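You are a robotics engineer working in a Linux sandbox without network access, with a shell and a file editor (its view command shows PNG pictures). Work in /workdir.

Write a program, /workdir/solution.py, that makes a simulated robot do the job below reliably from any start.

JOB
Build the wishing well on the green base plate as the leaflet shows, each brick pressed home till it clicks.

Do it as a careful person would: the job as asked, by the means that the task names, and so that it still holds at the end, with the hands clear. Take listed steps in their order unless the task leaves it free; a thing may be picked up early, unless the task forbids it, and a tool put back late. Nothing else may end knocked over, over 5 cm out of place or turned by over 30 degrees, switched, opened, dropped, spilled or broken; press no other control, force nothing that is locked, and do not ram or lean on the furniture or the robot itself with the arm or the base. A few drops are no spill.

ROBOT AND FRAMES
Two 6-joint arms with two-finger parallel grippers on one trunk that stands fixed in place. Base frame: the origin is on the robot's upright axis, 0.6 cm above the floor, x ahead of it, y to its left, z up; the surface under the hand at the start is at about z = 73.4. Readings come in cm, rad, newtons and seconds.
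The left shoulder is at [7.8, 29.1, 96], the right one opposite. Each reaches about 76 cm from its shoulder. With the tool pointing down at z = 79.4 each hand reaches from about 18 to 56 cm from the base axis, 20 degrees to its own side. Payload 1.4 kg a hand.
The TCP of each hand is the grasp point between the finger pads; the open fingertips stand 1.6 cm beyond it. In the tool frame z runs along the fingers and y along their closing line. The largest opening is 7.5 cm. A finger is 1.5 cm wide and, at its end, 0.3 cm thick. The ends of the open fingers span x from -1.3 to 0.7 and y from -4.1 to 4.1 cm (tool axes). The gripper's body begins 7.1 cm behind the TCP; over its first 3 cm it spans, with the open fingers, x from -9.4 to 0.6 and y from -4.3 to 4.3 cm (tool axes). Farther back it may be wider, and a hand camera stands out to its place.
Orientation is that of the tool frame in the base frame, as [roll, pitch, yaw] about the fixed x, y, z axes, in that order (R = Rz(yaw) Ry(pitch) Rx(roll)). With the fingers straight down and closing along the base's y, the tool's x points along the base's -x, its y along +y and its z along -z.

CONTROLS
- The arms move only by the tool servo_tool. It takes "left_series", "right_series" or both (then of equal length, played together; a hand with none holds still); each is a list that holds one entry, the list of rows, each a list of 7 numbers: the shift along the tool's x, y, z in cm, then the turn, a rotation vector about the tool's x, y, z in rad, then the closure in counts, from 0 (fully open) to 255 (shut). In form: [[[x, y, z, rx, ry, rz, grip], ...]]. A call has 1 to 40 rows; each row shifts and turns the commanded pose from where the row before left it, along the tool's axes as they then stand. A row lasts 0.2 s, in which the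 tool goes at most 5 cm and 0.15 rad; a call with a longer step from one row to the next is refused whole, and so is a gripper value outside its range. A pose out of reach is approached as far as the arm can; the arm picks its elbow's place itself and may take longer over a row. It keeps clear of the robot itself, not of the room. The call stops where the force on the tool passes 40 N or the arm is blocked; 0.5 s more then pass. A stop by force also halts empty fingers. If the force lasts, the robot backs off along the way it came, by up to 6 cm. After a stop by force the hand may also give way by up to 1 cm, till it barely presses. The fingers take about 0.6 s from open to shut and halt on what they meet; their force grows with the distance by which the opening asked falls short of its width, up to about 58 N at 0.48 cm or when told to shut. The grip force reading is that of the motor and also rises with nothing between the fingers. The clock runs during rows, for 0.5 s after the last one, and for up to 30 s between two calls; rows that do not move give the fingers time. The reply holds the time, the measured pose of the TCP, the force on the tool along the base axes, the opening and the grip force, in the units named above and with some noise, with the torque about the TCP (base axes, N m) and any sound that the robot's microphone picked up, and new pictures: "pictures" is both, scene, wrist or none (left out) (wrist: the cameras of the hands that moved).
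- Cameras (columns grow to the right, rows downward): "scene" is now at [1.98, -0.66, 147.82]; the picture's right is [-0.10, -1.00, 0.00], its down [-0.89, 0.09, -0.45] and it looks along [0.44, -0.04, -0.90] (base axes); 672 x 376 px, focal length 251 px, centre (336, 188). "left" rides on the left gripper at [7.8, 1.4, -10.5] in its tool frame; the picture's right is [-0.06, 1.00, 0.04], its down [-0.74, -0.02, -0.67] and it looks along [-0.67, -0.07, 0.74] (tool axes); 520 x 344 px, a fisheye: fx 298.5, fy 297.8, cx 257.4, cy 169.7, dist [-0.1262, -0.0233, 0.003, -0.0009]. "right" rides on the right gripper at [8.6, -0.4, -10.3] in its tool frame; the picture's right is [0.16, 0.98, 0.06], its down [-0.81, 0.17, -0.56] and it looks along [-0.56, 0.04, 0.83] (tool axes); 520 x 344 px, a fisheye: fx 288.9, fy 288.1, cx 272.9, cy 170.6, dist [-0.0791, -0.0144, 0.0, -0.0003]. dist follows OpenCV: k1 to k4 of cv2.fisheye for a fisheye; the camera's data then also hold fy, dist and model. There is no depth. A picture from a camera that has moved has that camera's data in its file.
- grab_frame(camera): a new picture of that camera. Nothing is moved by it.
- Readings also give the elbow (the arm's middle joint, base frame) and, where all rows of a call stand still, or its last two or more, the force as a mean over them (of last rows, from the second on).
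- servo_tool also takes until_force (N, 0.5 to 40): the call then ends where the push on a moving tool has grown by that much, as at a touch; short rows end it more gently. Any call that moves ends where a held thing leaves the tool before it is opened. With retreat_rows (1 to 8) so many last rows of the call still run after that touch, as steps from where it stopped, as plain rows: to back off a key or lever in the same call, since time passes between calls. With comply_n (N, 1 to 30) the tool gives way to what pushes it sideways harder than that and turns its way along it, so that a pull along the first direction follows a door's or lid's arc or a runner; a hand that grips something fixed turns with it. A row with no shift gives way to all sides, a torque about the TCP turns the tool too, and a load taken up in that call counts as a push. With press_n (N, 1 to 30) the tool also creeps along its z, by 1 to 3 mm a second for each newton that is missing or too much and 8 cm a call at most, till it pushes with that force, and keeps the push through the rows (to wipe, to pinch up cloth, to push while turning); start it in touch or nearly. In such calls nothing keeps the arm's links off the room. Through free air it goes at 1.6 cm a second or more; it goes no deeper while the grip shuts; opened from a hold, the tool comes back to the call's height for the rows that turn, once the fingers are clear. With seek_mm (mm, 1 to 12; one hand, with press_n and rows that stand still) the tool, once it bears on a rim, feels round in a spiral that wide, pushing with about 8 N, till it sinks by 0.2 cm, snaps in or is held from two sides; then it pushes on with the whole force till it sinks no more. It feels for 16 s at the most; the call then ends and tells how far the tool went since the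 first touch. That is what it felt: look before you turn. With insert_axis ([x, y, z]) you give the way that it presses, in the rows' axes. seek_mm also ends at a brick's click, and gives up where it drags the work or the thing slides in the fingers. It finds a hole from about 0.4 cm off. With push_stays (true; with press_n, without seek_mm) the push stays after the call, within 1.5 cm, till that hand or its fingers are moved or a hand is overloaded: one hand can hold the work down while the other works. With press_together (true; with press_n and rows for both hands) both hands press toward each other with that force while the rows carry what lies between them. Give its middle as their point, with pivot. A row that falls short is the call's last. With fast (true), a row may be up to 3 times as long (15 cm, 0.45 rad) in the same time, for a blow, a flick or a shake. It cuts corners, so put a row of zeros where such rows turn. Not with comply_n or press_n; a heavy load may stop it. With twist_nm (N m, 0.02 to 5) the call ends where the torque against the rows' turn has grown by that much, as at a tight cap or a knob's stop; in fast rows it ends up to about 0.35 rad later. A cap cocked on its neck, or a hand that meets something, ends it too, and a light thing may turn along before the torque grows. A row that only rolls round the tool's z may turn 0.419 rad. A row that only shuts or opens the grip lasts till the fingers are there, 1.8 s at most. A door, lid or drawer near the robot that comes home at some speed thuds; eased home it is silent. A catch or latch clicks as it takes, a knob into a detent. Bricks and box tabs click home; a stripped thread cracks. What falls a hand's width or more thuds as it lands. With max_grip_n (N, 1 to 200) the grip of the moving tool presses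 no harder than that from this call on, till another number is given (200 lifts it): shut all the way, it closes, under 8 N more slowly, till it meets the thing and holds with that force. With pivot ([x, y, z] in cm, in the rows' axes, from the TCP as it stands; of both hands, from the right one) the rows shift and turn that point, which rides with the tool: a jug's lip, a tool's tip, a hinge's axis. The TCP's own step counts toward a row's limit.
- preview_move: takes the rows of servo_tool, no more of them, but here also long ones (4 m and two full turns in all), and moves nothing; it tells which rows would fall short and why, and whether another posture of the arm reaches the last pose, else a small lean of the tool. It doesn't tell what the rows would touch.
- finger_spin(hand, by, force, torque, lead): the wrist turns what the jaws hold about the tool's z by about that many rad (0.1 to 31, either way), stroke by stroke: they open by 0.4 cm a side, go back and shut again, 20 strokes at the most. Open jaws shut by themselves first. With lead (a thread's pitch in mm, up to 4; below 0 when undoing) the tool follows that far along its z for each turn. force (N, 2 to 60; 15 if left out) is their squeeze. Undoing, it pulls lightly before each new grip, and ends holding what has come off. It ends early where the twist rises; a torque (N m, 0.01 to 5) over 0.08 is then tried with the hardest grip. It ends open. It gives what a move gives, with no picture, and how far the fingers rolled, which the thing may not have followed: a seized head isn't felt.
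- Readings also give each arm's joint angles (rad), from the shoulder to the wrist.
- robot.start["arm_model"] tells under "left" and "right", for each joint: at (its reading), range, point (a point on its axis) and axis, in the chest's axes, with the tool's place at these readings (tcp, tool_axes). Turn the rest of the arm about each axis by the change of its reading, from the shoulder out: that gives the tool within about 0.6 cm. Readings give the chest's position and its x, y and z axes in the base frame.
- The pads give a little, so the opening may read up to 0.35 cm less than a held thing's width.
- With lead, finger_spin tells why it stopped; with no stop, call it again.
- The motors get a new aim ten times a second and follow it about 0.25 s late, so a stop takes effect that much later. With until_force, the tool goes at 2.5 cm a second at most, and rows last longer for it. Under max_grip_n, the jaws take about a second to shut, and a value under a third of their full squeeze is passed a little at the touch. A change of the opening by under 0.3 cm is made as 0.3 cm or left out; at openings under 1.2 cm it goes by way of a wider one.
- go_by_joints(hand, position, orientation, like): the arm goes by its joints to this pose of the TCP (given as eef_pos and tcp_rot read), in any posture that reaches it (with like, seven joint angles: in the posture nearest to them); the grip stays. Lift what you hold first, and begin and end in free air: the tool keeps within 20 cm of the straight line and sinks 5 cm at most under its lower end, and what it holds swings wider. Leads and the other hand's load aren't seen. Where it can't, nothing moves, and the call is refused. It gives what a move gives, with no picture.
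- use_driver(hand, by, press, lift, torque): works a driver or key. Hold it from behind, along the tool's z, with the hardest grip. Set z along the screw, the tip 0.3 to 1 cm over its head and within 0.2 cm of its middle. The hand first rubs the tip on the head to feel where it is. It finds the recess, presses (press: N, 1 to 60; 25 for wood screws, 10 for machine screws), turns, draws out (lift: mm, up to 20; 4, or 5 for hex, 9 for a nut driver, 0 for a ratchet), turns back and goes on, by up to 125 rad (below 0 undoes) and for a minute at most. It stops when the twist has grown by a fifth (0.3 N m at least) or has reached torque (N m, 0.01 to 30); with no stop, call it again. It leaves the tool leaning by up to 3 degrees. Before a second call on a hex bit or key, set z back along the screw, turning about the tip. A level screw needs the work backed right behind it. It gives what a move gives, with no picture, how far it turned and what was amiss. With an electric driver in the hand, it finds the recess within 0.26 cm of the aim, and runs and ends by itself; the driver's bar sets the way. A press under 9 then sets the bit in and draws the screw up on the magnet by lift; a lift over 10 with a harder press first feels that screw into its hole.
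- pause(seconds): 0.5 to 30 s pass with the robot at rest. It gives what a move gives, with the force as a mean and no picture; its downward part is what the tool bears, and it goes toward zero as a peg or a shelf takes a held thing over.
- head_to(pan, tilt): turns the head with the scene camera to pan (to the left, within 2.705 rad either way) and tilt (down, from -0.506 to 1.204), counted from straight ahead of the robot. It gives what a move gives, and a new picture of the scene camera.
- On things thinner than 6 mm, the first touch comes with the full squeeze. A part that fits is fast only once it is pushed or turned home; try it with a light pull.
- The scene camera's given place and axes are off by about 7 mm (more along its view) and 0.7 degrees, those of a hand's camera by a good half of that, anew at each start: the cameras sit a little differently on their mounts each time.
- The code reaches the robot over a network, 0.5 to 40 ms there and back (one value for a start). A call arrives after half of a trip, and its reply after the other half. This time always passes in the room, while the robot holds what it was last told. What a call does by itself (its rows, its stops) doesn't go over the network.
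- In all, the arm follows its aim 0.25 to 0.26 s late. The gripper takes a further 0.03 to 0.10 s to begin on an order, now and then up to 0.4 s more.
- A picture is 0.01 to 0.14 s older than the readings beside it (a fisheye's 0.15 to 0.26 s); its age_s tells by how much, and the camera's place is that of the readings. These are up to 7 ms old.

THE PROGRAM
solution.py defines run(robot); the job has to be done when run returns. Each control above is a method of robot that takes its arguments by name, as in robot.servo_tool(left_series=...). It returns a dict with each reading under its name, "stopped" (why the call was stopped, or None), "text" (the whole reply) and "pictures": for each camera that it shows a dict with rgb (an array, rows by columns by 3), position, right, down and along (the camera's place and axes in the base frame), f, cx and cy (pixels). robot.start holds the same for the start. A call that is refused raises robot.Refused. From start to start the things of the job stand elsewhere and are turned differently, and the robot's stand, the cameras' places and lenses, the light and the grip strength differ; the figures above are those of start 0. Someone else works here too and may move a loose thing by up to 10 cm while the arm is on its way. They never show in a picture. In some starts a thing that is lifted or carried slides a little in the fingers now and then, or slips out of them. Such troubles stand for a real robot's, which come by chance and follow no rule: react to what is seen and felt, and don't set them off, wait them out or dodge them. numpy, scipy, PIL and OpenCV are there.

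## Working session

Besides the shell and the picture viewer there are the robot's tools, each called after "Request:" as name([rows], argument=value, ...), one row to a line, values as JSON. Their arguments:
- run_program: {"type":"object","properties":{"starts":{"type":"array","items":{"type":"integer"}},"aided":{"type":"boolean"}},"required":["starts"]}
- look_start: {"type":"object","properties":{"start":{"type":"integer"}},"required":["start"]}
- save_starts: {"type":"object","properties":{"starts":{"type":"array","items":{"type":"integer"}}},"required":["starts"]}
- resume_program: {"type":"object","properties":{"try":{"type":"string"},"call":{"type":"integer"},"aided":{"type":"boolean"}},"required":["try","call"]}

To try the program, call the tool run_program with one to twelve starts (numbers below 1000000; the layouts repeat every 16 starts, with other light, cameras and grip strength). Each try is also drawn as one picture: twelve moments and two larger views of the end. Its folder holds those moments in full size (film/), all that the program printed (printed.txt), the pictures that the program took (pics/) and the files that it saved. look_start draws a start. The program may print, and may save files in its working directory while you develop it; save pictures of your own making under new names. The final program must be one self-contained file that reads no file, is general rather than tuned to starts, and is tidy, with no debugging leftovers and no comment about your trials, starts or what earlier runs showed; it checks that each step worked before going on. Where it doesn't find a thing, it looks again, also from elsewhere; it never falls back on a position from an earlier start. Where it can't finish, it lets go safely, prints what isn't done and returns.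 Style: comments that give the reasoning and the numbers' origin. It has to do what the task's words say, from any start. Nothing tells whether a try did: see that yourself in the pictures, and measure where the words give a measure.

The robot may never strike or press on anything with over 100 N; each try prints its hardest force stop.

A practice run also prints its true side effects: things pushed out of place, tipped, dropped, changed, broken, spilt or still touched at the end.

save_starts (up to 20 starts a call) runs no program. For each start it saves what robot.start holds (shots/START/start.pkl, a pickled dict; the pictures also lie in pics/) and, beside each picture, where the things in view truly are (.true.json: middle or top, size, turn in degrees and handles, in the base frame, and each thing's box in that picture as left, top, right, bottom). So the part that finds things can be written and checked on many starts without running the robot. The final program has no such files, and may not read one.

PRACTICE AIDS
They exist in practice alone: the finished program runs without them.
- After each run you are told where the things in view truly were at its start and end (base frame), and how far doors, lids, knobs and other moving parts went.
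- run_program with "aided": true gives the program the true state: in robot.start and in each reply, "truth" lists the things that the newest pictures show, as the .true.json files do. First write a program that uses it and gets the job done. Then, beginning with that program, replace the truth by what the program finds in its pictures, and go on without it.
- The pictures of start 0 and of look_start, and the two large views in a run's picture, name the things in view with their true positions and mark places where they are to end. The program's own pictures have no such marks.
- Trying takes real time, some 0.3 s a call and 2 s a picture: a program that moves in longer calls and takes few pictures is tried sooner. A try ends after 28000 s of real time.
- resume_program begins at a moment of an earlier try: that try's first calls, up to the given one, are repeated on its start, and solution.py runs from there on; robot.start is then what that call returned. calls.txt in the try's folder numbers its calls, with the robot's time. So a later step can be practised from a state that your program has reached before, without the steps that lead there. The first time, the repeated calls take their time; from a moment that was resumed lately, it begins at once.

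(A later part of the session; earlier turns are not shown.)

```bash
cd /workdir && cat src/p9_site.py src/pa_choose.py
```

```text
# --------------------------------------------------------------------------------------
# The building site: what stands where, and the ways between
# --------------------------------------------------------------------------------------

TABLE_Z = 73.4  # the task's rough figure; the true height is found in the hands' pictures
BIAS_SPREAD = np.array([1.3, 1.6, 2.2, 2.7, 1.5, 2.2]) * DEG  # makes "2 to 6 degrees" in all


class Site:
    """Knows the arms, the base plate with what is built on it, and the loose bricks."""

    def __init__(self, robot):
        self.robot = robot
        self.arms = Arm(robot, "left", 1), Arm(robot, "right", -1)
        self.working = list(self.arms)  # the arms that are not parked
        self.plate = self.tray = None
        self.well = [(BASE, np.eye(4), 0)]  # as parts, in the base plate's frame
        self.stock = []
        self.astray = None  # the kind of a brick that may lie on any face, and on the plate too
        self.lost = False  # the base plate was not where it was expected
        self.vouched = False  # its pose has been confirmed since the last brick went on

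    def well_boxes(self):
        return [box for kind, T, _ in moved(self.plate, self.well) for box in brick_boxes(kind, T)]

    def obstacles(self, *without):
        boxes = ROBOT_BOXES + (tray_boxes(self.tray) + self.well_boxes() if self.tray else [])
        for brick in self.stock:
            if brick not in without:
                boxes += brick_boxes(brick.kind, brick.pose)
        return Obstacles(boxes)

    def fly(self, arm, goal):
        """Goes up, over all that is in the way, and straight down to the goal."""
        start, obstacles = arm.pose, self.obstacles()
        balls = hand_balls(arm, max(arm.gap, arm.opening), arm.load)
        ends = posture(arm.side, start), posture(arm.side, goal)
        count = int(max(norm((goal - start)[:2, 3]) / 2.2, np.abs(ends[1] - ends[0]).max() / 0.1))
        path = [tool_pose(arm.side, q) for q in np.linspace(*ends, count + 2)]
        heights = np.linspace(start[2, 3], goal[2, 3], len(path))
        if arm.load:  # a brick is carried no higher than need be
            heights[:] = heights.min()
        for i, T in enumerate(path):
            while (heights[i] < TABLE_Z + 30
                   and obstacles.gap(raised(T, heights[i] - T[2, 3]), balls) < 1.6):
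                heights[i] += 0.5
        heights = ndimage.maximum_filter1d(heights, 5)  # the lagging arm cuts corners
        path = [raised(T, height - T[2, 3]) for T, height in zip(path, heights)]
        arm.move(*path, goal, pace=3.2)

    def park(self, arm):
        """Takes the hand out to its side, clear of the table and of the scene camera's view."""
        outward = rot_z(1.3 * arm.side)
        self.fly(arm, pose(outward @ DOWN, arm_base(arm.side) + outward @ [22, 0, -1]))
        self.working.remove(arm)

    def travel(self, arm, goal):
        """Only one arm is over the table at a time, so the two cannot meet."""
        for other in self.working[:]:
            if other is not arm:
                self.park(other)
        self.working = [arm]
        self.fly(arm, goal)

    def gaze(self, arm, point, distance, yaw=None, tilt=0):
        """Takes a picture with the point that far off and above the fingers in the picture,
        or from the nearest such pose that the arm can take."""
        ahead = bearing(arm, point)
        roll = 0 if yaw is None else wrap(yaw - ahead)
        obstacles, balls = self.obstacles(), hand_balls(arm, WIDEST, arm.load)
        choices = product(range(-20, 50, 5), (0, 4, 8, 13, 20), (1, 0.7, 0.4, 0), (0, -0.4, 0.4))
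        for lean, further, share, aside in sorted(choices, key=lambda c: (
                abs(c[0] - tilt) / 15) ** 2 + (c[1] / 5) ** 2 + 5 * (1 - c[2]) + 2 * abs(c[3])):
            ray = arm.lens.rays(arm.lens.centre * (1 + aside, 0.55))
            T = (pose(rot_z(ahead + roll * share) @ rot_y(-lean * DEG) @ DOWN, point)
                 @ shift(*-apply(arm.mount, ray * (distance + further))))
            if (arm.leeway(T) > 0.1 and tool_tip(T)[2] > point[2] + 6
                    and obstacles.gap(T, balls) > 2):
                self.travel(arm, T)
                return arm.look()
        raise Trouble("there is no place to look from")

    def nearest_arm(self, point):
        return min(self.arms, key=lambda arm: norm(point - arm_base(arm.side)))

    def overlook(self):
        """Finds the base plate and the tray with the scene camera."""
        for arm in self.working[:]:
            self.park(arm)
        frame = shift(45, 0, TABLE_Z + TRAY_FLOOR) if self.plate is None else self.plate
        for pan, tilt in ((0, 1.05), (-0.5, 0.95), (0.5, 0.95)):
            picture = self.robot.head_to(pan=pan, tilt=tilt)["pictures"]["scene"]
            view = View(picture, Lens(picture), camera_pose(picture))
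            match, plate = green_square(view, frame)
            if match > 0.45:
                self.plate = plate
                return view
        raise Trouble("the green base plate is nowhere to be seen")

    def see_well(self, view, held=(), lean=0.015):
        """Measures the base plate's pose, with all that is built on it, in a hand's picture.

        Also returns how sure that is: about 1 if it is right, and seldom over 0.8 if not."""
        green, hiding = green_mask(view), view.hand + list(held)

        def fits(start):
            """Rows of studs also match when they are one off, and the green outline may be
            hardly in view. So each gives a first guess, and both have a say in the result."""
            guess = inv(view.camera) @ start
            prior = near_to(guess, [1, 1, 0.7, lean, lean, 0.1])
            by_outline = view.fit_outline(alone(BASE), guess, green, prior,
                                          hiding + moved(guess, self.well[1:]))
            for T in (by_outline, view.search(self.well, guess, 2, hiding)[1]):
                T, gain = view.fit(self.well, T, prior, hiding, steps=(2,))
                sure = (view.search(self.well, T, 0, hiding)[0] + 0.4 * view.outline_share(
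                    alone(BASE), T, green, hiding + moved(T, self.well[1:])))
                yield gain * sure, sure, T, prior

        found = list(fits(levelled(self.plate)))
        if best(found)[1] < 0.92:  # the plate is loose, and may have been moved
            square = green_square(view, levelled(self.plate))[1]
            found += [*fits(square), *fits(pose(self.plate[:3, :3], square[:3, 3]))]
        _, sure, T, prior = best(found)
        return view.camera @ view.fit(self.well, T, prior, hiding, steps=(1,))[0], sure

    def track(self, view, held):
        """Follows the loose base plate in a picture from close by."""
        plate, sure = self.see_well(view, held)
        jump = norm((plate - self.plate)[:2, 3])
        log("   well sure %.2f jump %.1f" % (sure, jump)) if sure < 0.8 or jump > 0.8 else None
        if sure < (0.9 if jump > 0.8 else 0.4 if self.vouched else 0.7 + 0.25 * jump):
            self.lost = True
            raise Trouble("the base plate is not where it was")
        self.plate, self.vouched = plate, True

    def relocate(self, arm):
        """Looks for the base plate from so far off that all of it is in view."""
        held = moved(inv(arm.mount) @ arm.load.pose, alone(arm.load.kind)) if arm.load else ()
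        sights = []
        for across, tilt in ((0, 0), (10, -15), (-10, 15)):
            view = self.gaze(arm, self.plate[:3, 3] + (0, across, 0), 33, tilt=tilt)
            sights.append(self.see_well(view, held)[::-1])
            log("   relocate %.2f" % sights[-1][0], (sights[-1][1] - self.plate)[:3, 3])
            if sights[-1][0] > 0.88:
                break
        sure, plate = best(sights)
        if sure > 0.65:
            self.plate, self.lost, self.vouched = levelled(plate), False, True

    def get_bearings(self):
        """Finds each joint's bias, and the base plate's pose, from pictures of the level plate.

        The postures differ widely, so that each joint shows in them."""
        scene = self.overlook()
        self.tray, sights = Tray(scene, self.plate), []
        for arm in sorted(self.arms, key=lambda arm: -norm(self.plate[:3, 3] - arm_base(arm.side))):
            arm.gap, mounts = 5.1, []
            for roll, tilt, distance in ((0, -15, 33), (1.2, 0, 22), (0, 30, 26), (-1.2, 0, 22)):
                middle = self.plate[:3, 3]
                view = self.gaze(arm, middle, distance, bearing(arm, middle) + roll, tilt)
                mounts.append(offset(arm.stated_mount, arm.find_mount(view)))
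                log(" mount", arm.name, fmt(mounts[-1]))
                sights.append((arm, arm.q, inv(view.camera) @ self.see_well(view, lean=0.07)[0]))
            arm.mount = arm.stated_mount @ nudge(np.median(mounts, axis=0))
        eye = scene.camera[:3, 3]
        sight_line = (self.plate[:3, 3] - eye) / norm(self.plate[:3, 3] - eye)

        def errors(x):
            plate, bias = pose(rot_z(x[3]), x[:3]), dict(zip(self.arms, x[4:].reshape(2, 6)))
            misfits = [offset(plate, tool_pose(arm.side, q + bias[arm]) @ arm.mount @ seen)
                       / [0.12, 0.12, 0.15, 0.006, 0.006, 0.005] for arm, q, seen in sights]
            return np.r_[np.ravel(misfits), (x[4:].reshape(2, 6) / BIAS_SPREAD).ravel(),
                         np.cross(x[:3] - eye, sight_line) / 1.2]

        fit = least_squares(errors, np.r_[self.plate[:3, 3], yaw_of(self.plate), np.zeros(12)],
                            x_scale="jac", loss="soft_l1")
        fit = least_squares(errors, fit.x, x_scale="jac", loss="cauchy", f_scale=2)
        log("bearings", fit.x[:4], np.degrees(fit.x[4:]).round(1), "cost", fit.cost, "worst", np.abs(fit.fun).max())
        log(fit.fun[:48].reshape(8, 6).T.round(1))
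        if np.sum(np.abs(fit.fun[:6 * len(sights)]).reshape(-1, 6).max(1) > 7) > 1:
            raise Trouble("the pictures of the base plate disagree")
        for arm, bias in zip(self.arms, fit.x[4:].reshape(2, 6)):
            arm.bias = bias
        # The tray is measured anew, at the true height and with the plate as its landmark.
        seen_at = eye + sight_line * (fit.x[2] - eye[2]) / sight_line[2]
        scene.camera = shift(*fit.x[:3] - seen_at) @ scene.camera
        self.plate = pose(rot_z(fit.x[3]), fit.x[:3])
        self.tray = Tray(scene, self.plate)

    def on_plate(self, point):
        return np.abs(apply(inv(self.plate), point)[:2]).max() < 7

    def bricks_about(self, view, wanted):
        """The bricks that may be lying at the wanted places of the tray and the table."""
        view = view.narrowed(moved(inv(view.camera) @ self.plate, self.well[1:]))
        spots, found = list(busy_spots(view, self.tray)), []
        narrow = self.astray and focused(view, self.astray)
        spots += [brick.middle for brick in self.stock
                  if all(norm((brick.middle - spot)[:2]) > 1.5 for spot in spots)]
        for point in spots:
            if wanted(point) and not self.on_plate(point):
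                ground = self.tray.ground(point)
                found += filter(None, (brick_at(view, kinds, point, ground) for kinds in SHAPES))
                found += strays_at(narrow, self.astray, point, ground) if narrow else []
        # The table's edge is not known for sure, but beyond it lie the floor's patterns.
        return [brick for brick in found
                if brick.match > 0.55 or self.tray.from_edge(brick.middle) > -1]

    def strays_on_plate(self, view, wanted):
        """The same for the base plate. There a brick counts by what the well leaves unexplained."""
        obstacles = Obstacles(self.well_boxes())
        spots = [apply(T, [x, y, kind.top + 1]) for kind, T, _ in self.well
                 for x, y in product(*(np.arange(PITCH - h, h, 2 * PITCH) for h in kind.half))]
        spots = [spot for spot in spots if wanted(apply(self.plate, spot))
                 and obstacles.gap(self.plate, np.array([[*spot, 0]])) > -0.3]
        if not (self.astray and spots and view.shows(BASE, inv(view.camera) @ self.plate) > 0.4):
            return
        plate, sure = self.see_well(view)
        T = inv(view.camera) @ plate
        bare, narrow = view.compare(self.well, T, view.hand, 1)[0], focused(view, self.astray)
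        for point in apply(plate, spots) if sure > 0.65 else ():
            for brick in strays_at(narrow, self.astray, point, point[2] - 1):
                parts = self.well + moved(inv(plate) @ brick.pose, alone(brick.kind))
                score = (view.compare(parts, T, view.hand, 1)[0] - bare) * brick.match ** 2
                log("    on plate", apply(inv(plate), brick.middle), "tilt %.0f m %.2f" % (tilt_of(brick.pose) / DEG, brick.match), round(score), round(brick.score)) if _VERB else 0
                if score > max(0.25 * brick.score, CLEAR_SCORE):
                    yield Brick(brick.kind, brick.pose, brick.match, score)

    def scan(self, view, around=None):
        """Brings the list of loose bricks up to date with a picture, or its part round a point."""
        def wanted(point):
            ray = point - view.camera[:3, 3]
            return (norm(ray) < 40 and self.tray.inset(point) > -20
                    and apply(inv(self.tray.frame), point)[0] < self.tray.half[0] + 2
                    and (-ray[2] > 0.5 * norm(ray) if around is None else norm(point - around) < 9))

        found = winners([*self.bricks_about(view, wanted), *self.strays_on_plate(view, wanted)])
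        for old in self.stock[:]:
            T = inv(view.camera) @ old.pose
            rivals = [new for new in found if new.overlaps(old)]
            plain = wanted(old.middle) and norm(T[:3, 3]) < 27 and view.shows(old.kind, T) > 0.9
            # The hand's shadow may spoil a known brick's colour, but it leaves its shape.
            gone = plain and (rivals or self.on_plate(old.middle)
                              or view.search(alone(old.kind), T, 1.5)[0] < GOOD_MATCH)
            if gone or any(new.kind is old.kind or new.score > old.score for new in rivals):
                self.stock.remove(old)
            else:
                found = [new for new in found if new not in rivals]
        self.stock += found
        self.dbg = found

    def sweep(self, points, distance, turn=0.0, enough=lambda: False):
        """Looks at points with the nearer hand, turned by that much against the tray."""
        for point in points:
            if enough():
                return
            arm = self.nearest_arm(point)
            arm.gap = WIDEST
            self.scan(self.gaze(arm, point, distance, yaw_of(self.tray.frame) + turn, -10))
            log(" sweep", np.round(point), len(self.stock), [(b.middle.round(), round(b.match, 2), round(tilt_of(b.pose) / DEG)) for b in self.dbg if b.kind is self.astray])


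# --------------------------------------------------------------------------------------
# Which hand takes a brick, how, and by which way it gets to its seat
# --------------------------------------------------------------------------------------

# How high the fingertips hold a brick over its underside: the grey ones so that the fingers
# clear the tile, the flat ones as high as still gives a hold.
HOLD = {TILE: 0.3, BEAM: 0.15, SLOPE: 0.35, LONG: 0.95, GREY: 0.95}
USUAL_HOLD = 0.7
RELAY_HOLD = {TILE: 0.12, BEAM: 0.15, SLOPE: 0.15}  # a slope may be taken by its low edge
STEEPEST = 38  # degrees of tilt; beyond it the gripper's body or the camera meets the table
LOOSE = 4.2  # the opening that lets go of a brick: half a centimetre a side
RELAY_COST = 4.0  # of setting a brick down on the way, against the costs of awkward poses

# T is the tool's pose in the brick's frame. With a skew, the fingers come that much askew and
# turn the brick as they close, which gains reach.
Grasp = namedtuple("Grasp", "arm T tilt skew")
# The grasp, and either the seat on the base plate or a pose in the tray to set the brick down at.
Move = namedtuple("Move", "cost brick grasp seat spot")
NO_MOVE = Move(np.inf, None, None, None, None)


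def tip_corners(T):
    return apply(T, [[FINGER_FRONT, 0, TIP_Z], [FINGER_BACK, 0, TIP_Z]])


def grasp_pose(kind, yaw, tilt, hold):
    """The pads' middle comes over the brick's middle (a slope's lies toward its high end)."""
    middle = -0.4 * np.cos(yaw) ** 2 * (kind is SLOPE), 0, 0
    T = pose(rot_z(yaw) @ rot_y(-tilt * DEG) @ DOWN, middle) @ shift(0.2, 0, 0.5 - TIP_Z)
    return raised(T, hold - tip_corners(T)[:, 2].min())


@cache
def grasps(arms, kind, to_seat):
    """The ways to hold an upright brick. For a relay it may be held less well than to seat it."""
    count = 16 if kind.form == "round" else 2 if kind.period > 2 else 4
    tilts, skews, hold = range(-10, 30, 5), [0], HOLD.get(kind, USUAL_HOLD)
    if not to_seat:
        tilts, hold = (-25, -10, 0, 10, 20, 25, 30), RELAY_HOLD.get(kind, USUAL_HOLD)
        skews = [0] if kind.form == "round" else [0, -12, 12, -24, 24]
        count = 4 if kind is SLOPE else count
    return [Grasp(arm, grasp_pose(kind, turn * 2 * np.pi / count, tilt, hold), tilt, skew)
            for arm, turn, tilt, skew in product(arms, range(count), tilts, skews)]


def righting_grasps(arms, brick):
    """The ways to hold a toppled brick, so that tilting the hand turns it toward upright."""
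    kind = brick.kind
    count = 16 if kind.form == "round" else 2 if kind.long else 4
    for turn, tilt in product(range(count), range(-175, 180, 5)):
        R = rot_z(turn * 2 * np.pi / count) @ rot_y(-tilt * DEG) @ DOWN
        T = brick.pose @ pose(R, 0.4 * kind.height * UP) @ shift(0.2, 0, 0.5 - TIP_Z)
        if T[2, 2] < -0.7 and abs(T[2, 1]) < 0.5:
            T = raised(T, max(brick.bottom + 0.15 - tip_corners(T)[:, 2].min(), 0))
            yield from (Grasp(arm, inv(brick.pose) @ T, tilt, 0) for arm in arms)


def leaning(kind, grasp):
    """How a brick leans as it is set down with this grasp; it falls the rest of the way."""
    excess = grasp.tilt - np.clip(grasp.tilt, -STEEPEST, STEEPEST)
    return resting(kind, rot(grasp.T[:3, 1] * excess * DEG), np.zeros(3), 0)


def approach(brick, grasp):
    """The tool's pose for taking the brick."""
    return brick.pose @ pose(rot_z(grasp.skew * DEG)) @ grasp.T


class Planner:
    """Rates poses of the hands; a cost of 1 is a slight awkwardness."""

    def __init__(self, site):
        self.site = site
        self.balls = {arm: hand_balls(arm, LOOSE) for arm in site.arms}
        # The tool's poses at which something went wrong. Each is entered before it is tried,
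        # and taken out again if all goes well.
        self.failures = []

    def forgive_seats(self):
        """What went wrong in seating one brick says nothing about the next one."""
        self.failures = [T for T in self.failures if not self.site.on_plate(T[:3, 3])]

    def cost(self, arm, T, obstacles, bound=np.inf, strain=1):
        spare = min(arm.leeway(T), arm.leeway(raised(T, 4)))
        if spare < 0:
            return np.inf
        *_, lean, roll = arm.angles(T)
        cost = strain * (max(0.4 - spare, 0) / 0.22) ** 2 + lean ** 2 + 0.15 * roll ** 2
        cost += sum(3 for other in self.failures if np.abs(other - T).max(0) @ [2, 2, 2, 0.2] < 2)
        if cost >= bound:
            return np.inf
        balls = self.balls[arm]
        lowest = (apply(T, balls[:, :3])[:, 2] - balls[:, 3])[balls[:, 3] > 0].min()
        gap = min(obstacles.gap(T, balls), lowest - self.site.plate[2, 3])
        return np.inf if gap < -0.15 else cost + (max(0.7 - gap, 0) / 0.35) ** 2

    def pick_cost(self, brick, grasp, obstacles, bound=np.inf):
        T = approach(brick, grasp)
        ideal = 10 if brick.kind.height > 1 else 0  # at 10 degrees a push puts no load on the wrist
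        cost = ((grasp.tilt - ideal) / 16) ** 2 + (grasp.skew / 10) ** 2 + (T[2, 1] / 0.15) ** 2
        return np.inf if cost >= bound else cost + self.cost(grasp.arm, T, obstacles, bound - cost)

    def endings(self, kind, seats, bricks=()):
        """(cost, grasp, seat) for each grasp with which a seat can be filled, the best first."""
        obstacles, found = self.site.obstacles(*bricks), []
        turns = [pose(rot_z(turn)) for turn in np.arange(0, 6.2, kind.period)]
        seats = [seat @ turn for seat in seats for turn in turns]
        for grasp in grasps(self.site.arms, kind, True):
            # An arm near the end of its range presses askew and drags the base plate.
            costs = [self.cost(grasp.arm, self.site.plate @ seat @ grasp.T, obstacles, strain=2)
                     for seat in seats]
            if min(costs) < np.inf:
                found.append((min(costs), grasp, seats[np.argmin(costs)]))
        return ranked(found)

    def direct(self, brick, endings, obstacles, bound=np.inf):
        """The best way straight to a seat, if it costs less than the bound."""
        move = NO_MOVE
        for cost, grasp, seat in endings:
            if cost < bound:
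                cost += self.pick_cost(brick, grasp, obstacles, bound - cost)
            if cost < bound:
                move, bound = Move(cost, brick, grasp, seat, None), cost
        return move

    def set_downs(self, kind, arm, T, obstacles):
        """(cost, the brick's pose) for free places to set down a brick, held with the tool at T."""
        tray, balls = self.site.tray, brick_balls(kind)
        hx, hy = tray.half
        rows, columns = np.arange(3.5 - hx - tray.strip, hx - 3, 2), np.arange(4 - hy, hy - 3, 3)
        for x, y in product(rows, columns):
            spot = apply(tray.frame, [x, y, 0])
            spot[2] = tray.ground(spot)
            if (norm(spot - arm_base(arm.side)) > 65
                    or obstacles.gap(pose(p=spot), np.zeros((1, 4))) < 3):
                continue
            for roll in np.linspace(-1.6, 1.6, 9):
                B = pose(rot_z(bearing(arm, spot) + roll - yaw_of(T[:3, :3] @ DOWN)), spot)
                cost = self.cost(arm, B @ T, obstacles)
                if cost < np.inf:
                    room = min(obstacles.gap(B, balls), tray.from_edge(apply(B, kind.hull)) - 0.5)
                    if room > 1:
                        yield cost + 3 * max(2.2 - room, 0) ** 2, B

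    def picks(self, arms, brick, obstacles, bound=np.inf):
        """(cost, grasp) for the ways to take a brick up at all, the best first."""
        toppled = tilt_of(brick.pose) > 20 * DEG
        ways = righting_grasps(arms, brick) if toppled else grasps(arms, brick.kind, False)
        found = [(self.pick_cost(brick, grasp, obstacles, bound), grasp) for grasp in ways]
        return ranked(entry for entry in found if entry[0] < bound)

    def relay(self, arms, brick, endings, bound):
        """The best way by a free spot, from which a hand can take the brick to its seat."""
        move, obstacles = NO_MOVE, self.site.obstacles(brick)
        for first, grasp in self.picks(arms, brick, obstacles, bound - RELAY_COST)[:2]:
            lean = leaning(brick.kind, grasp)
            spots = self.set_downs(brick.kind, grasp.arm, lean @ grasp.T, obstacles)
            ways = [(RELAY_COST + first + second + norm(B[:3, 3] - brick.middle) / 40, B)
                    for second, B in spots]
            for cost, B in ranked(ways):
                onward = self.direct(Brick(brick.kind, B), endings, obstacles, bound - cost).cost
                # If no spot leads straight on, the brick goes to where both hands get at it.
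                cost += min(onward, 30 + abs(B[1, 3]) / 5)
                if cost < bound:
                    move, bound = Move(cost, brick, grasp, None, B @ lean), cost
        return move

    def choose(self, bricks, seats, arm=None):
        """The best next move for any of these bricks of one kind (and for this arm)."""
        endings = self.endings(bricks[0].kind, seats, bricks)
        if not endings:
            raise Trouble("no hand gets at the seat")
        arms = (arm,) if arm else self.site.arms
        own = [ending for ending in endings if ending[1].arm in arms]
        move = cheapest(self.direct(brick, own, self.site.obstacles(brick)) for brick in bricks)
        for brick in bricks:
            if move.cost > RELAY_COST + endings[0][0] + 1:
                move = cheapest([move, self.relay(arms, brick, endings, move.cost)])
        return move

    def rake(self, brick):
        """For a brick too far off or too hemmed in to be grasped: the arm, the tool's pose with
        the fingertips on top of it, and the way to draw it. Turned sideways and reaching out,
        the hand gets about 8 cm farther than in a grasp."""
        obstacles, balls = self.site.obstacles(brick), brick_balls(brick.kind, brick.pose)
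        tray, top = self.site.tray, np.r_[brick.middle[:2], balls[:, 2].max()]
        touches = [(np.inf, None, None)]
        for arm, roll, pitch in product(self.site.arms, (0, -1, 1, -1.6, 1.6), range(0, 55, 5)):
            R = rot_z(bearing(arm, top)) @ rot_y(-pitch * DEG) @ rot_z(roll) @ DOWN
            T = pose(R, top) @ shift(0, 0, -TIP_Z)
            touches.append((self.cost(arm, T, obstacles) + (pitch / 25) ** 2, arm, T))
        ways = [(np.inf, None)]
        _, arm, T = cheapest(touches)
        for heading in np.arange(12) * 30 * DEG if arm else ():
            for length in range(2, 13, 2):
                way = rot_z(heading) @ [length, 0, 0]
                crowd = max(0.8 - obstacles.gap(shift(*way), balls), 0)
                if crowd > 1 or tray.inset(top + way) < min(tray.inset(top), -5):
                    break
                drawn = Brick(brick.kind, shift(*way) @ brick.pose)
                picks = self.picks((arm,), drawn, obstacles, 8)
                onward = picks[0][0] if picks else norm(top + way - arm_base(arm.side)) / 2
                ways.append((onward + length / 4 + 2 * crowd, way))
        way = cheapest(ways)[1]
        if way is None:
            self.site.stock.remove(brick)  # a new look may show it better
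            raise Trouble(f"no hand gets at the {brick.kind.name}")
        return arm, T, way

    def face_plate(self):
        """The bare plate has no front. This chooses the one that suits the arms better."""
        site, totals = self.site, []
        plates = [site.plate, site.plate @ pose(rot_z(np.pi / 2))]
        for site.plate in plates:
            totals.append(0)
            for _, kind, seat in LEAFLET:
                if kind in (LONG, GREY, BEAM, SLOPE):
                    endings = self.endings(kind, [seat])
                    costs = [min((cost + ((grasp.tilt - 10) / 16) ** 2 for cost, grasp, _ in endings
                                  if grasp.arm is arm), default=100) for arm in site.arms]
                    totals[-1] += min(costs) + min(max(costs), min(costs) + RELAY_COST)
                site.well.append((kind, seat, len(site.well)))
            del site.well[1:]
        site.plate = plates[np.argmin(totals)]
        log("facing", np.round(totals))
```

```bash
cd /workdir && cat src/p7_find.py src/p8_plan.py src/p6_arm.py
```

```text
# --------------------------------------------------------------------------------------
# Finding loose bricks in a hand's picture
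# --------------------------------------------------------------------------------------

SHAPES = [[TILE], [LONG], [BEAM], [SLOPE], [PURPLE, GREY], [YELLOW, PINK, WHITE]]
# The range of each colour in the terms of colour_of, wide enough for glare and shadows.
COLOURS = {
    "blue": ((-9, 0.5), (-140, -90), (0.25, 9)),
    "purple": ((-9, 0.2), (-90, -38), (0.22, 9)),
    "pink": ((-1.9, 9), (-38, 35), (0.17, 9)),
    "yellow": ((-9, 9), (55, 105), (0.45, 9)),
    "brown": ((-9, 0.1), (-140, 110), (0, 0.9)),
    "grey": ((-2.2, 0.2), (-180, 180), (0, 0.26)),
    "white": ((-1.4, 9), (-180, 180), (0, 0.26)),
}
# True bricks give 0.55 to 0.9, white ones less; chance patterns about 0.3 and seldom over 0.45.
GOOD_MATCH, CLEAR_MATCH = 0.4, 0.5
CLEAR_SCORE = 8  # a whole brick in plain view scores 12 to 50, a part of another one under 6


class Brick:
    """A loose brick, with how well its edges matched and how much of a picture it explained."""

    def __init__(self, kind, T, match=1.0, score=0.0):
        self.kind, self.pose, self.match, self.score = kind, T, match, score

    @property
    def middle(self):
        return apply(self.pose, [0, 0, self.kind.height / 2])

    @property
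    def bottom(self):
        return apply(self.pose, self.kind.hull)[:, 2].min()

    @property
    def top(self):
        return apply(self.pose, self.kind.hull)[:, 2].max()

    def overlaps(self, other):
        """Whether the two would have to take up the same room."""
        first, second = (apply(b.pose, np.outer(np.linspace(-1, 1, 5), [np.ptp(b.kind.half), 0, 0])
                               + [0, 0, b.kind.height / 2]) for b in (self, other))
        return np.linalg.norm((first[:, None] - second)[..., :2], axis=-1).min() < 2.85


def busy_spots(view, tray):
    """Places with edges of all directions close together, as studs and corners have them.

    The rim and the wood's grain run one way only, and so drop out."""
    field, frame = view.edges(1), raised(tray.frame, 1.0)
    flat = table_map(view, frame, np.dstack([field, np.linalg.norm(field, axis=-1)]))
    flat = cv2.GaussianBlur(flat, (0, 0), 1.3 / CELL)
    busy = flat[..., 2] - np.hypot(flat[..., 0], flat[..., 1])
    busy[busy < 0.85 * cv2.dilate(busy, np.ones((11, 11)))] = 0  # a peak's flanks
    while busy.max() > 0.13:
        peak = np.unravel_index(busy.argmax(), busy.shape)
        yield apply(frame, [AHEAD[peak], ACROSS[peak], 0.5])
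        busy[np.hypot(AHEAD - AHEAD[peak], ACROSS - ACROSS[peak]) < 3] = 0


def resting(kind, R, point, ground):
    """The pose of a brick, turned by R, that rests on the ground with its middle over a point."""
    T = pose(R, point - R @ [0, 0, kind.height / 2])
    return raised(T, ground - Brick(kind, T).bottom)


def match_near(view, kind, T, reach):
    """Searches round T (base frame). Returns the match, and the pose shifted along the ground."""
    match, seen = view.search(alone(kind), inv(view.camera) @ T, reach)
    eye, before = view.camera[:3, 3], Brick(kind, T).middle
    ray = Brick(kind, view.camera @ seen).middle - eye
    return match, shift(*eye + ray * (before - eye)[2] / min(ray[2], -1) - before) @ T


def right_row(view, kind, T, others=()):
    """A long brick's studs also match when they are a row off. So those poses compete with the
    fitted one, T (camera's frame); a wrong one scores about half as much as the right one."""
    if not kind.long:
        return T
    rivals = []
    for rows in (0, -1, 1):
        start = T @ shift(rows * PITCH, 0, 0)
        prior = near_to(start, [0.3, 0.3, 0.2, 0.02, 0.02, 0.05])
        other, gain = view.fit(alone(kind), start, prior, view.hand + list(others))
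        score = gain * view.search(alone(kind), other, 0, view.hand)[0]
        rivals.append((score, other) if rows else (1.15 * score, T))
    return best(rivals)[1]


def colour_of(view, shape, T):
    """Brightness against the surroundings, hue (degrees) and chroma of a shape at T.

    Glare only ever whitens, so the darker and the more colourful pixels are the ones to go by."""
    parts = moved(T, alone(shape))
    low, high = view.window(parts, 1, 12)
    region = np.s_[low[1]:high[1], low[0]:high[0]]
    body = np.uint8(Drawing(view.lens, 1, (*low, *high), parts).label > 0)
    inside = cv2.erode(body, np.ones((3, 3))) * view.free[region] > 0
    around = (1 - cv2.dilate(body, np.ones((7, 7)))) * view.free[region] > 0
    if min(inside.sum(), around.sum()) < 50:
        return np.full(3, np.nan)
    tone, ground = (np.log(view.balanced[region][zone] + 12) @ OPPONENT.T
                    for zone in (inside, around))
    ground[ground[:, 1] < -0.3, 0] += 1.5  # the green plate is so much darker than the tray
    strength = tone[:, 1:] @ np.median(tone[:, 1:], axis=0)
    red, yellow = tone[strength >= np.percentile(strength, 60), 1:].mean(0)
    return (np.percentile(tone[:, 0], 35) - np.percentile(ground[:, 0], 70),
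            np.arctan2(yellow, red) / DEG, np.hypot(red, yellow))


def kind_by_colour(view, kinds, T):
    """Which of these kinds of one shape has the colour that is seen at T (camera's frame)."""
    if view.shows(kinds[0], T) > 0.75:
        colour = colour_of(view, kinds[0], T)
        for kind in kinds:
            low, high = np.transpose(COLOURS[kind.colour])
            if (low <= colour).all() and (colour <= high).all():
                return kind
    return None


def focused(view, kind):
    """The view, narrowed to the pixels that have about the colour of this kind."""
    _, red, yellow = cv2.split(np.log(cv2.GaussianBlur(view.balanced, (0, 0), 1) + 12) @ OPPONENT.T)
    _, hue, chroma = COLOURS[kind.colour]
    mask = cv2.inRange(np.dstack([np.arctan2(yellow, red) / DEG, np.hypot(red, yellow)]),
                       (hue[0], chroma[0] / 2), (hue[1], chroma[1]))
    return view.narrowed(focus=np.float32(cv2.dilate(cv2.erode(mask, None), np.ones((9, 9))) > 0))


def lacks_studs(view, T):
    """Whether two studs of a 2x2 brick at T fail to show their bores, as on a slope from above."""
    ring, shown = np.array([BORE_R * rot_z(turn * np.pi / 6)[0] for turn in range(13)]), []
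    for x, y in product((-PITCH / 2, PITCH / 2), repeat=2):
        points = apply(T, ring + (x, y, PURPLE.top))
        along = np.diff(view.lens.project(points) @ [1, 1j])
        edges = view.sample(view.edges(1) @ [1, 1j], (points[1:] + points[:-1]) / 2)
        shown.append(-np.mean(edges * along.conj() / along).real)
    return norm(T[:3, 3]) < 24 and sorted(shown)[1] < 0.35 * max(shown)  # too fine from afar


def brick_at(view, kinds, point, ground, rest=np.eye(3), lean=0.01):
    """The brick of this shape that lies about the point, if there is one.

    rest is the turn that lays it on the face to be tried, and lean how far it may be off that."""
    shape = kinds[0]
    reach, step = (4.5, 9 * DEG) if shape.long else (2.2, 22.5 * DEG)
    period = shape.period if abs(rest[2, 2]) > 0.9 else 2 * np.pi
    turns = [rot_z(yaw) @ rest for yaw in np.arange(step / 2, period, step)]
    for reach, needed in ((reach, 0.2), (1.7, 0.27)):  # the second time, in the right perspective
        match, placed = best(match_near(view, shape, resting(shape, R, point, ground), reach)
                             for R in turns)
        point, T = Brick(shape, placed).middle, inv(view.camera) @ placed
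        if match < needed or not kind_by_colour(view, kinds, T):
            return None
    prior = near_to(T, [1, 1, 0.5, lean, lean, 0.2], placed[:3, :3])
    T, gain = view.fit(alone(shape), T, prior, view.hand)
    match, kind = view.search(alone(shape), T, 0)[0], kind_by_colour(view, kinds, T)
    height = Brick(shape, view.camera @ T).bottom - ground  # its size tells this to about 0.5 cm
    if match < GOOD_MATCH or not kind or abs(height) > 1.4:
        return None
    if kind is PURPLE and rest[2, 2] > 0.9 and lacks_studs(view, T):
        return None
    score = (1 - lean) * gain * match ** 2 / (1 + height ** 2 / 4)
    return Brick(kind, view.camera @ T, match, score)


def strays_at(view, kind, point, ground):
    """The ways in which a brick that has fallen or been knocked may be lying about the point.

    The view has to be focused on its colour."""
    about = point + np.array(list(product((-2, 0, 2), (-2, 0, 2), [0])))
    if not view.sample(view.focus, apply(inv(view.camera), about)).any():
        return []
    rests = [np.eye(3), rot_x(90 * DEG)]
    if kind is SLOPE:  # its other side, its back and its slanting face
        rests += [rot_x(-90 * DEG), rot_y(-90 * DEG), rot_y(138 * DEG)]
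    else:
        rests += [rot_x(np.pi)] + [rests[1] @ rot_z(45 * DEG)] * (kind.form == "round")
    found = [brick_at(view, [kind], point, ground, rest, 0.15) for rest in rests]
    return [brick for brick in found + [brick_at(view, [kind], point, ground)]
            if brick and brick.match > CLEAR_MATCH and brick.score > CLEAR_SCORE]


def winners(rivals):
    """Of the bricks that are seen in one place, the one that explains most stays."""
    found = []
    for brick in sorted(rivals, key=lambda brick: -brick.score):
        if not any(brick.overlaps(other) for other in found):
            found.append(brick)
    return found


# --------------------------------------------------------------------------------------
# Room for the hand, and the choice of a grasp
# --------------------------------------------------------------------------------------

class Obstacles:
    """Boxes (pose of the middle, half sizes, whether it is a cylinder) to keep clear of."""

    def __init__(self, boxes):
        self.inverse = np.array([inv(T)[:3] for T, _, _ in boxes])
        self.half = np.array([half for _, half, _ in boxes], float)[:, :, None]
        self.round = np.array([is_round for _, _, is_round in boxes])

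    def gaps(self, T, balls):
        """For each box, its distance from the nearest of some balls (x, y, z, radius) at T."""
        local = self.inverse[:, :, :3] @ apply(T, balls[:, :3]).T + self.inverse[:, :, 3:]
        local[self.round, 0] = np.hypot(local[self.round, 0], local[self.round, 1])
        local[self.round, 1] = 0
        beyond = np.abs(local) - self.half
        distance = np.linalg.norm(beyond.clip(0), axis=1) + beyond.max(1).clip(max=0)
        return (distance - balls[:, 3]).min(1)

    def gap(self, T, balls):
        return self.gaps(T, balls).min()


def brick_boxes(kind, T):
    """A brick's body and the block of its studs."""
    is_round, (hx, hy), inset = kind.form == "round", kind.half, PITCH / 2 - STUD_R
    return [(T @ shift(0, 0, kind.height / 2), (hx, hy, kind.height / 2), is_round),
            (T @ shift(0, 0, kind.top / 2), (hx - inset, hy - inset, kind.top / 2), is_round)]


def brick_balls(kind, T=np.eye(4)):
    """Points all round a brick."""
    (hx, hy), count = kind.half, 7 if kind.long else 3
    points = list(product(np.linspace(-hx, hx, count), (-hy, 0, hy), (0, kind.height)))
    return np.c_[apply(T, points), np.zeros(len(points))]


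# The robot's own cross beam, which carries the shoulders, and its wider lower part.
ROBOT_BOXES = [(shift(0, 0, 69), (14.7, 41, 20), False), (shift(0, 0, 63), (18.5, 41, 20), False)]


def tray_boxes(tray):
    """The tray's rim, and the leaflet, whose foot is 3 cm behind it and which leans back."""
    hx, hy = tray.half
    leaflet = tray.frame @ shift(hx + 3, 0, -TRAY_FLOOR) @ pose(rot_y(30 * DEG))
    return ([(tray.frame @ shift(way * hx, 0, 0), (0.35, hy, TRAY_RIM), False) for way in (-1, 1)]
            + [(tray.frame @ shift(0, way * hy, 0), (hx, 0.35, TRAY_RIM), False) for way in (-1, 1)]
            + [(leaflet @ shift(10, 0, 15), (10, hy, 15), False)])


def hand_balls(arm, opening, load=None):
    """The hand as points on the fingers' outer faces and on its load, and as balls (with a
    margin) for the gripper's body and the camera."""
    balls = [(x, y, -7.6, 1.95) for x in (-8.2, -5.6, -3, -0.4) for y in (-4.5, -1.5, 1.5, 4.5)]
    balls += [(*arm.mount[:3, 3], 3.2), (-4.4, 0, -12, 4.5)]
    for up in (0, 0.45, 0.9, 1.4, 2, 3, 4.2, 5.5):
        out = opening / 2 + max(thickness + growth * up for thickness, growth in FINGER_TAPERS)
        across = np.linspace(FINGER_BACK - FINGER_SLANT * up, FINGER_FRONT, 3)
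        balls += [(x, way * out, TIP_Z - up, 0) for x in across for way in (-1, 1)]
    return np.concatenate([balls, brick_balls(load.kind, load.pose)]) if load else np.array(balls)


# --------------------------------------------------------------------------------------
# Moving an arm
# --------------------------------------------------------------------------------------

# Each joint acts as a spring toward its aim (N cm per rad, from the force readings under
# load), and its friction stops it about this short of the aim (rad).
STIFFNESS = np.array([8000, 8000, 8000, 1000, 1000, 1000])
FRICTION = np.array([0.0027, 0.0062, 0.0032, 0.0023, 0.003, 0.003])
WIDEST = 7.5  # the fingers' opening


class Trouble(Exception):
    """A step has not worked out. It may be tried again after a new look."""


def tool_tip(T):
    return apply(T, [0, 0, TIP_Z])


def bearing(arm, point):
    x, y, _ = point - arm_base(arm.side)
    return np.arctan2(y, x)


class Arm:
    """One arm. Its poses are true ones, as far as the joints' bias is known."""

    def __init__(self, robot, name, side):
        self.robot, self.name, self.side = robot, name, side
        self.bias = np.zeros(6)  # the true angles less the read ones
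        self.sag = np.zeros(6)  # how far the joints rest from their aim, friction apart
        self.gap = WIDEST  # the opening that the next move asks for
        self.load = None  # the brick in the fingers, with its pose in the tool's frame
        self.sounds = []
        self.read(robot.start)
        self.aim, self.adrift = self.stated, False
        picture = robot.start["pictures"][name]
        self.lens = Lens(picture)
        self.stated_mount = self.mount = inv(self.stated) @ camera_pose(picture)

    def read(self, reply):
        turn = Rotation.from_euler("xyz", reply[self.name + "_tcp_rot"])
        self.stated = pose(turn.as_matrix(), reply[self.name + "_eef_pos"])
        self.q = posture(self.side, self.stated)
        self.opening = reply[self.name + "_opening"]
        self.support = reply[self.name + "_contact_force"][2]
        self.sounds += re.findall("click|pop", str(reply.get("heard")))

    @property
    def pose(self):
        return tool_pose(self.side, self.q + self.bias)

    def angles(self, T):
        """What the joints read with the tool truly at T."""
        return posture(self.side, T) - self.bias

    def leeway(self, T):
        q = posture(self.side, T)
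        return min(leeway(q), leeway(q - self.bias))

    def play(self, postures=(), pace=2.0, still=0, pictures="none"):
        """Moves the aim through these joint angles at that pace (cm a row), then waits."""
        closure, rows, aims = int(round(255 * (1 - self.gap / WIDEST))), [], [self.aim]
        for q in postures:
            start = posture(self.side, aims[-1])
            end = np.clip(q + self.sag, LOWEST - 0.03, HIGHEST + 0.03)
            step = offset(aims[-1], tool_pose(self.side, end))
            count = int(max(norm(step[:3]) / pace, norm(step[3:]) / 0.12)) + 1
            aims += [tool_pose(self.side, q) for q in np.linspace(start, end, count + 1)[1:]]
        aims += [aims[-1]] * still
        for before, after in zip(aims, aims[1:]):
            rows.append([*map(float, offset(before, after)), closure])
        for first in range(0, len(rows), 40):
            part = rows[first:first + 40]
            reply = self.robot.servo_tool(**{self.name + "_series": [part]}, pictures=pictures)
            self.read(reply)
            self.aim = aims[first + len(part)]
            fell_short = re.search("out of reach|would meet", reply["text"])
            if reply["stopped"] or fell_short:
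                self.aim = self.stated
                self.adrift = "now the measured" not in reply["text"]
                raise Trouble(f"the {self.name} arm stopped ({reply['stopped'] or fell_short[0]})")
        return reply

    def regain_aim(self):
        """Rows count from the last aim, which a broken-off call leaves unknown: this sets it."""
        if self.adrift:
            self.aim = raised(self.stated, 0.5)
            angles = Rotation.from_matrix(self.aim[:3, :3]).as_euler("xyz")
            with suppress(self.robot.Refused):
                self.read(self.robot.go_by_joints(hand=self.name, position=self.aim[:3, 3].tolist(),
                                                  orientation=angles.tolist()))
                self.adrift = False

    def learn_sag(self, before):
        """After a move through free air: what friction does not explain of the lag is sag."""
        lag = posture(self.side, self.aim) - self.q - self.sag
        friction = np.where(np.abs(self.q - before) > 0.003, np.sign(self.q - before) * FRICTION,
                            np.clip(lag, -FRICTION, FRICTION))
        self.sag = self.sag + 0.3 * np.clip(lag - friction, -0.015, 0.015)

    def move(self, *path, pace=2.0):
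        """Goes straight from pose to pose, and ends in free air."""
        postures, before = [], self.q
        start = tool_pose(self.side, posture(self.side, self.aim) - self.sag + self.bias)
        for A, B in zip((start,) + path, path):
            step = offset(A, B)
            shares = np.linspace(0, 1, int(norm(step[:3]) / pace * 1.1) + 2)[1:]
            postures += [self.angles(A @ nudge(step * share)) for share in shares]
        self.play(postures, pace)
        self.learn_sag(([before] + postures)[-2])

    def settle(self, T, free=True):
        """Makes a short, exact move: each joint aims beyond its goal by what friction takes."""
        before, goal = self.q, self.angles(T)
        self.play([goal + np.clip(3 * (goal - before), -FRICTION, FRICTION)], pace=0.9)
        if free:
            self.learn_sag(before)

    def sink(self, T):
        """Lowers the tool to T in steps that press with a few newtons at the most.

        Returns whether something bore it on the way. Friction alone can hold the arm back or
        show as a force, so it takes both signs together."""
        step = 0.7
        for _ in range(14):
            before = self.pose[2, 3] - T[2, 3]
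            self.settle(raised(T, max(before - step, 0.7 - step)), free=False)
            left = self.pose[2, 3] - T[2, 3]
            if left < 0.2:
                break
            if before - left < max(min(step, before) - 0.3, 0.1):
                if self.support > 2.4 or step - (before - left) > 1.3:
                    return True
                step += 0.3
        return False

    def push(self, force, point, q=None, pace=0.6, still=0):
        """Winds the joints' springs up from the angles q, so that the point pushes with just
        that force. Aiming straight beyond it would also push sideways, on so soft a wrist."""
        wrench = np.r_[force, np.cross(point - self.pose[:3, 3], force)]
        torques = jacobian(self.side, self.q + self.bias).T @ wrench
        self.play([(self.q if q is None else q) + torques / STIFFNESS], pace, still)

    def grip(self, gap):
        self.gap = gap
        self.play(still=1)

    def look(self):
        """A picture with the arm at rest."""
        picture = self.play(still=1, pictures="wrist")["pictures"][self.name]
        hand = moved(inv(self.mount), finger_parts(self.opening) + [(PALM, np.eye(4), "palm")])
        return View(picture, self.lens, self.pose @ self.mount, hand)

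    def find_mount(self, view):
        """Finds where the camera truly sits from the dark fingers in its picture."""
        bright = cv2.GaussianBlur(view.rgb, (0, 0), 1).max(2)
        rows, cols = np.array(bright.shape) // 5
        dark = bright < cv2.threshold(bright[rows:-rows, cols:-cols], 0, 1, cv2.THRESH_OTSU)[0]
        fingers, tool = finger_parts(self.opening), inv(self.stated_mount)

        def prior(T):
            return offset(self.stated_mount, inv(T)) / [0.5, 0.5, 0.7, 0.005, 0.005, 0.005]

        palm = [(PALM, tool, "palm")]
        tool = view.fit_outline(fingers, tool, dark & ~green_mask(view), prior, palm)
        return inv(view.fit(fingers, tool, prior, palm)[0])
```

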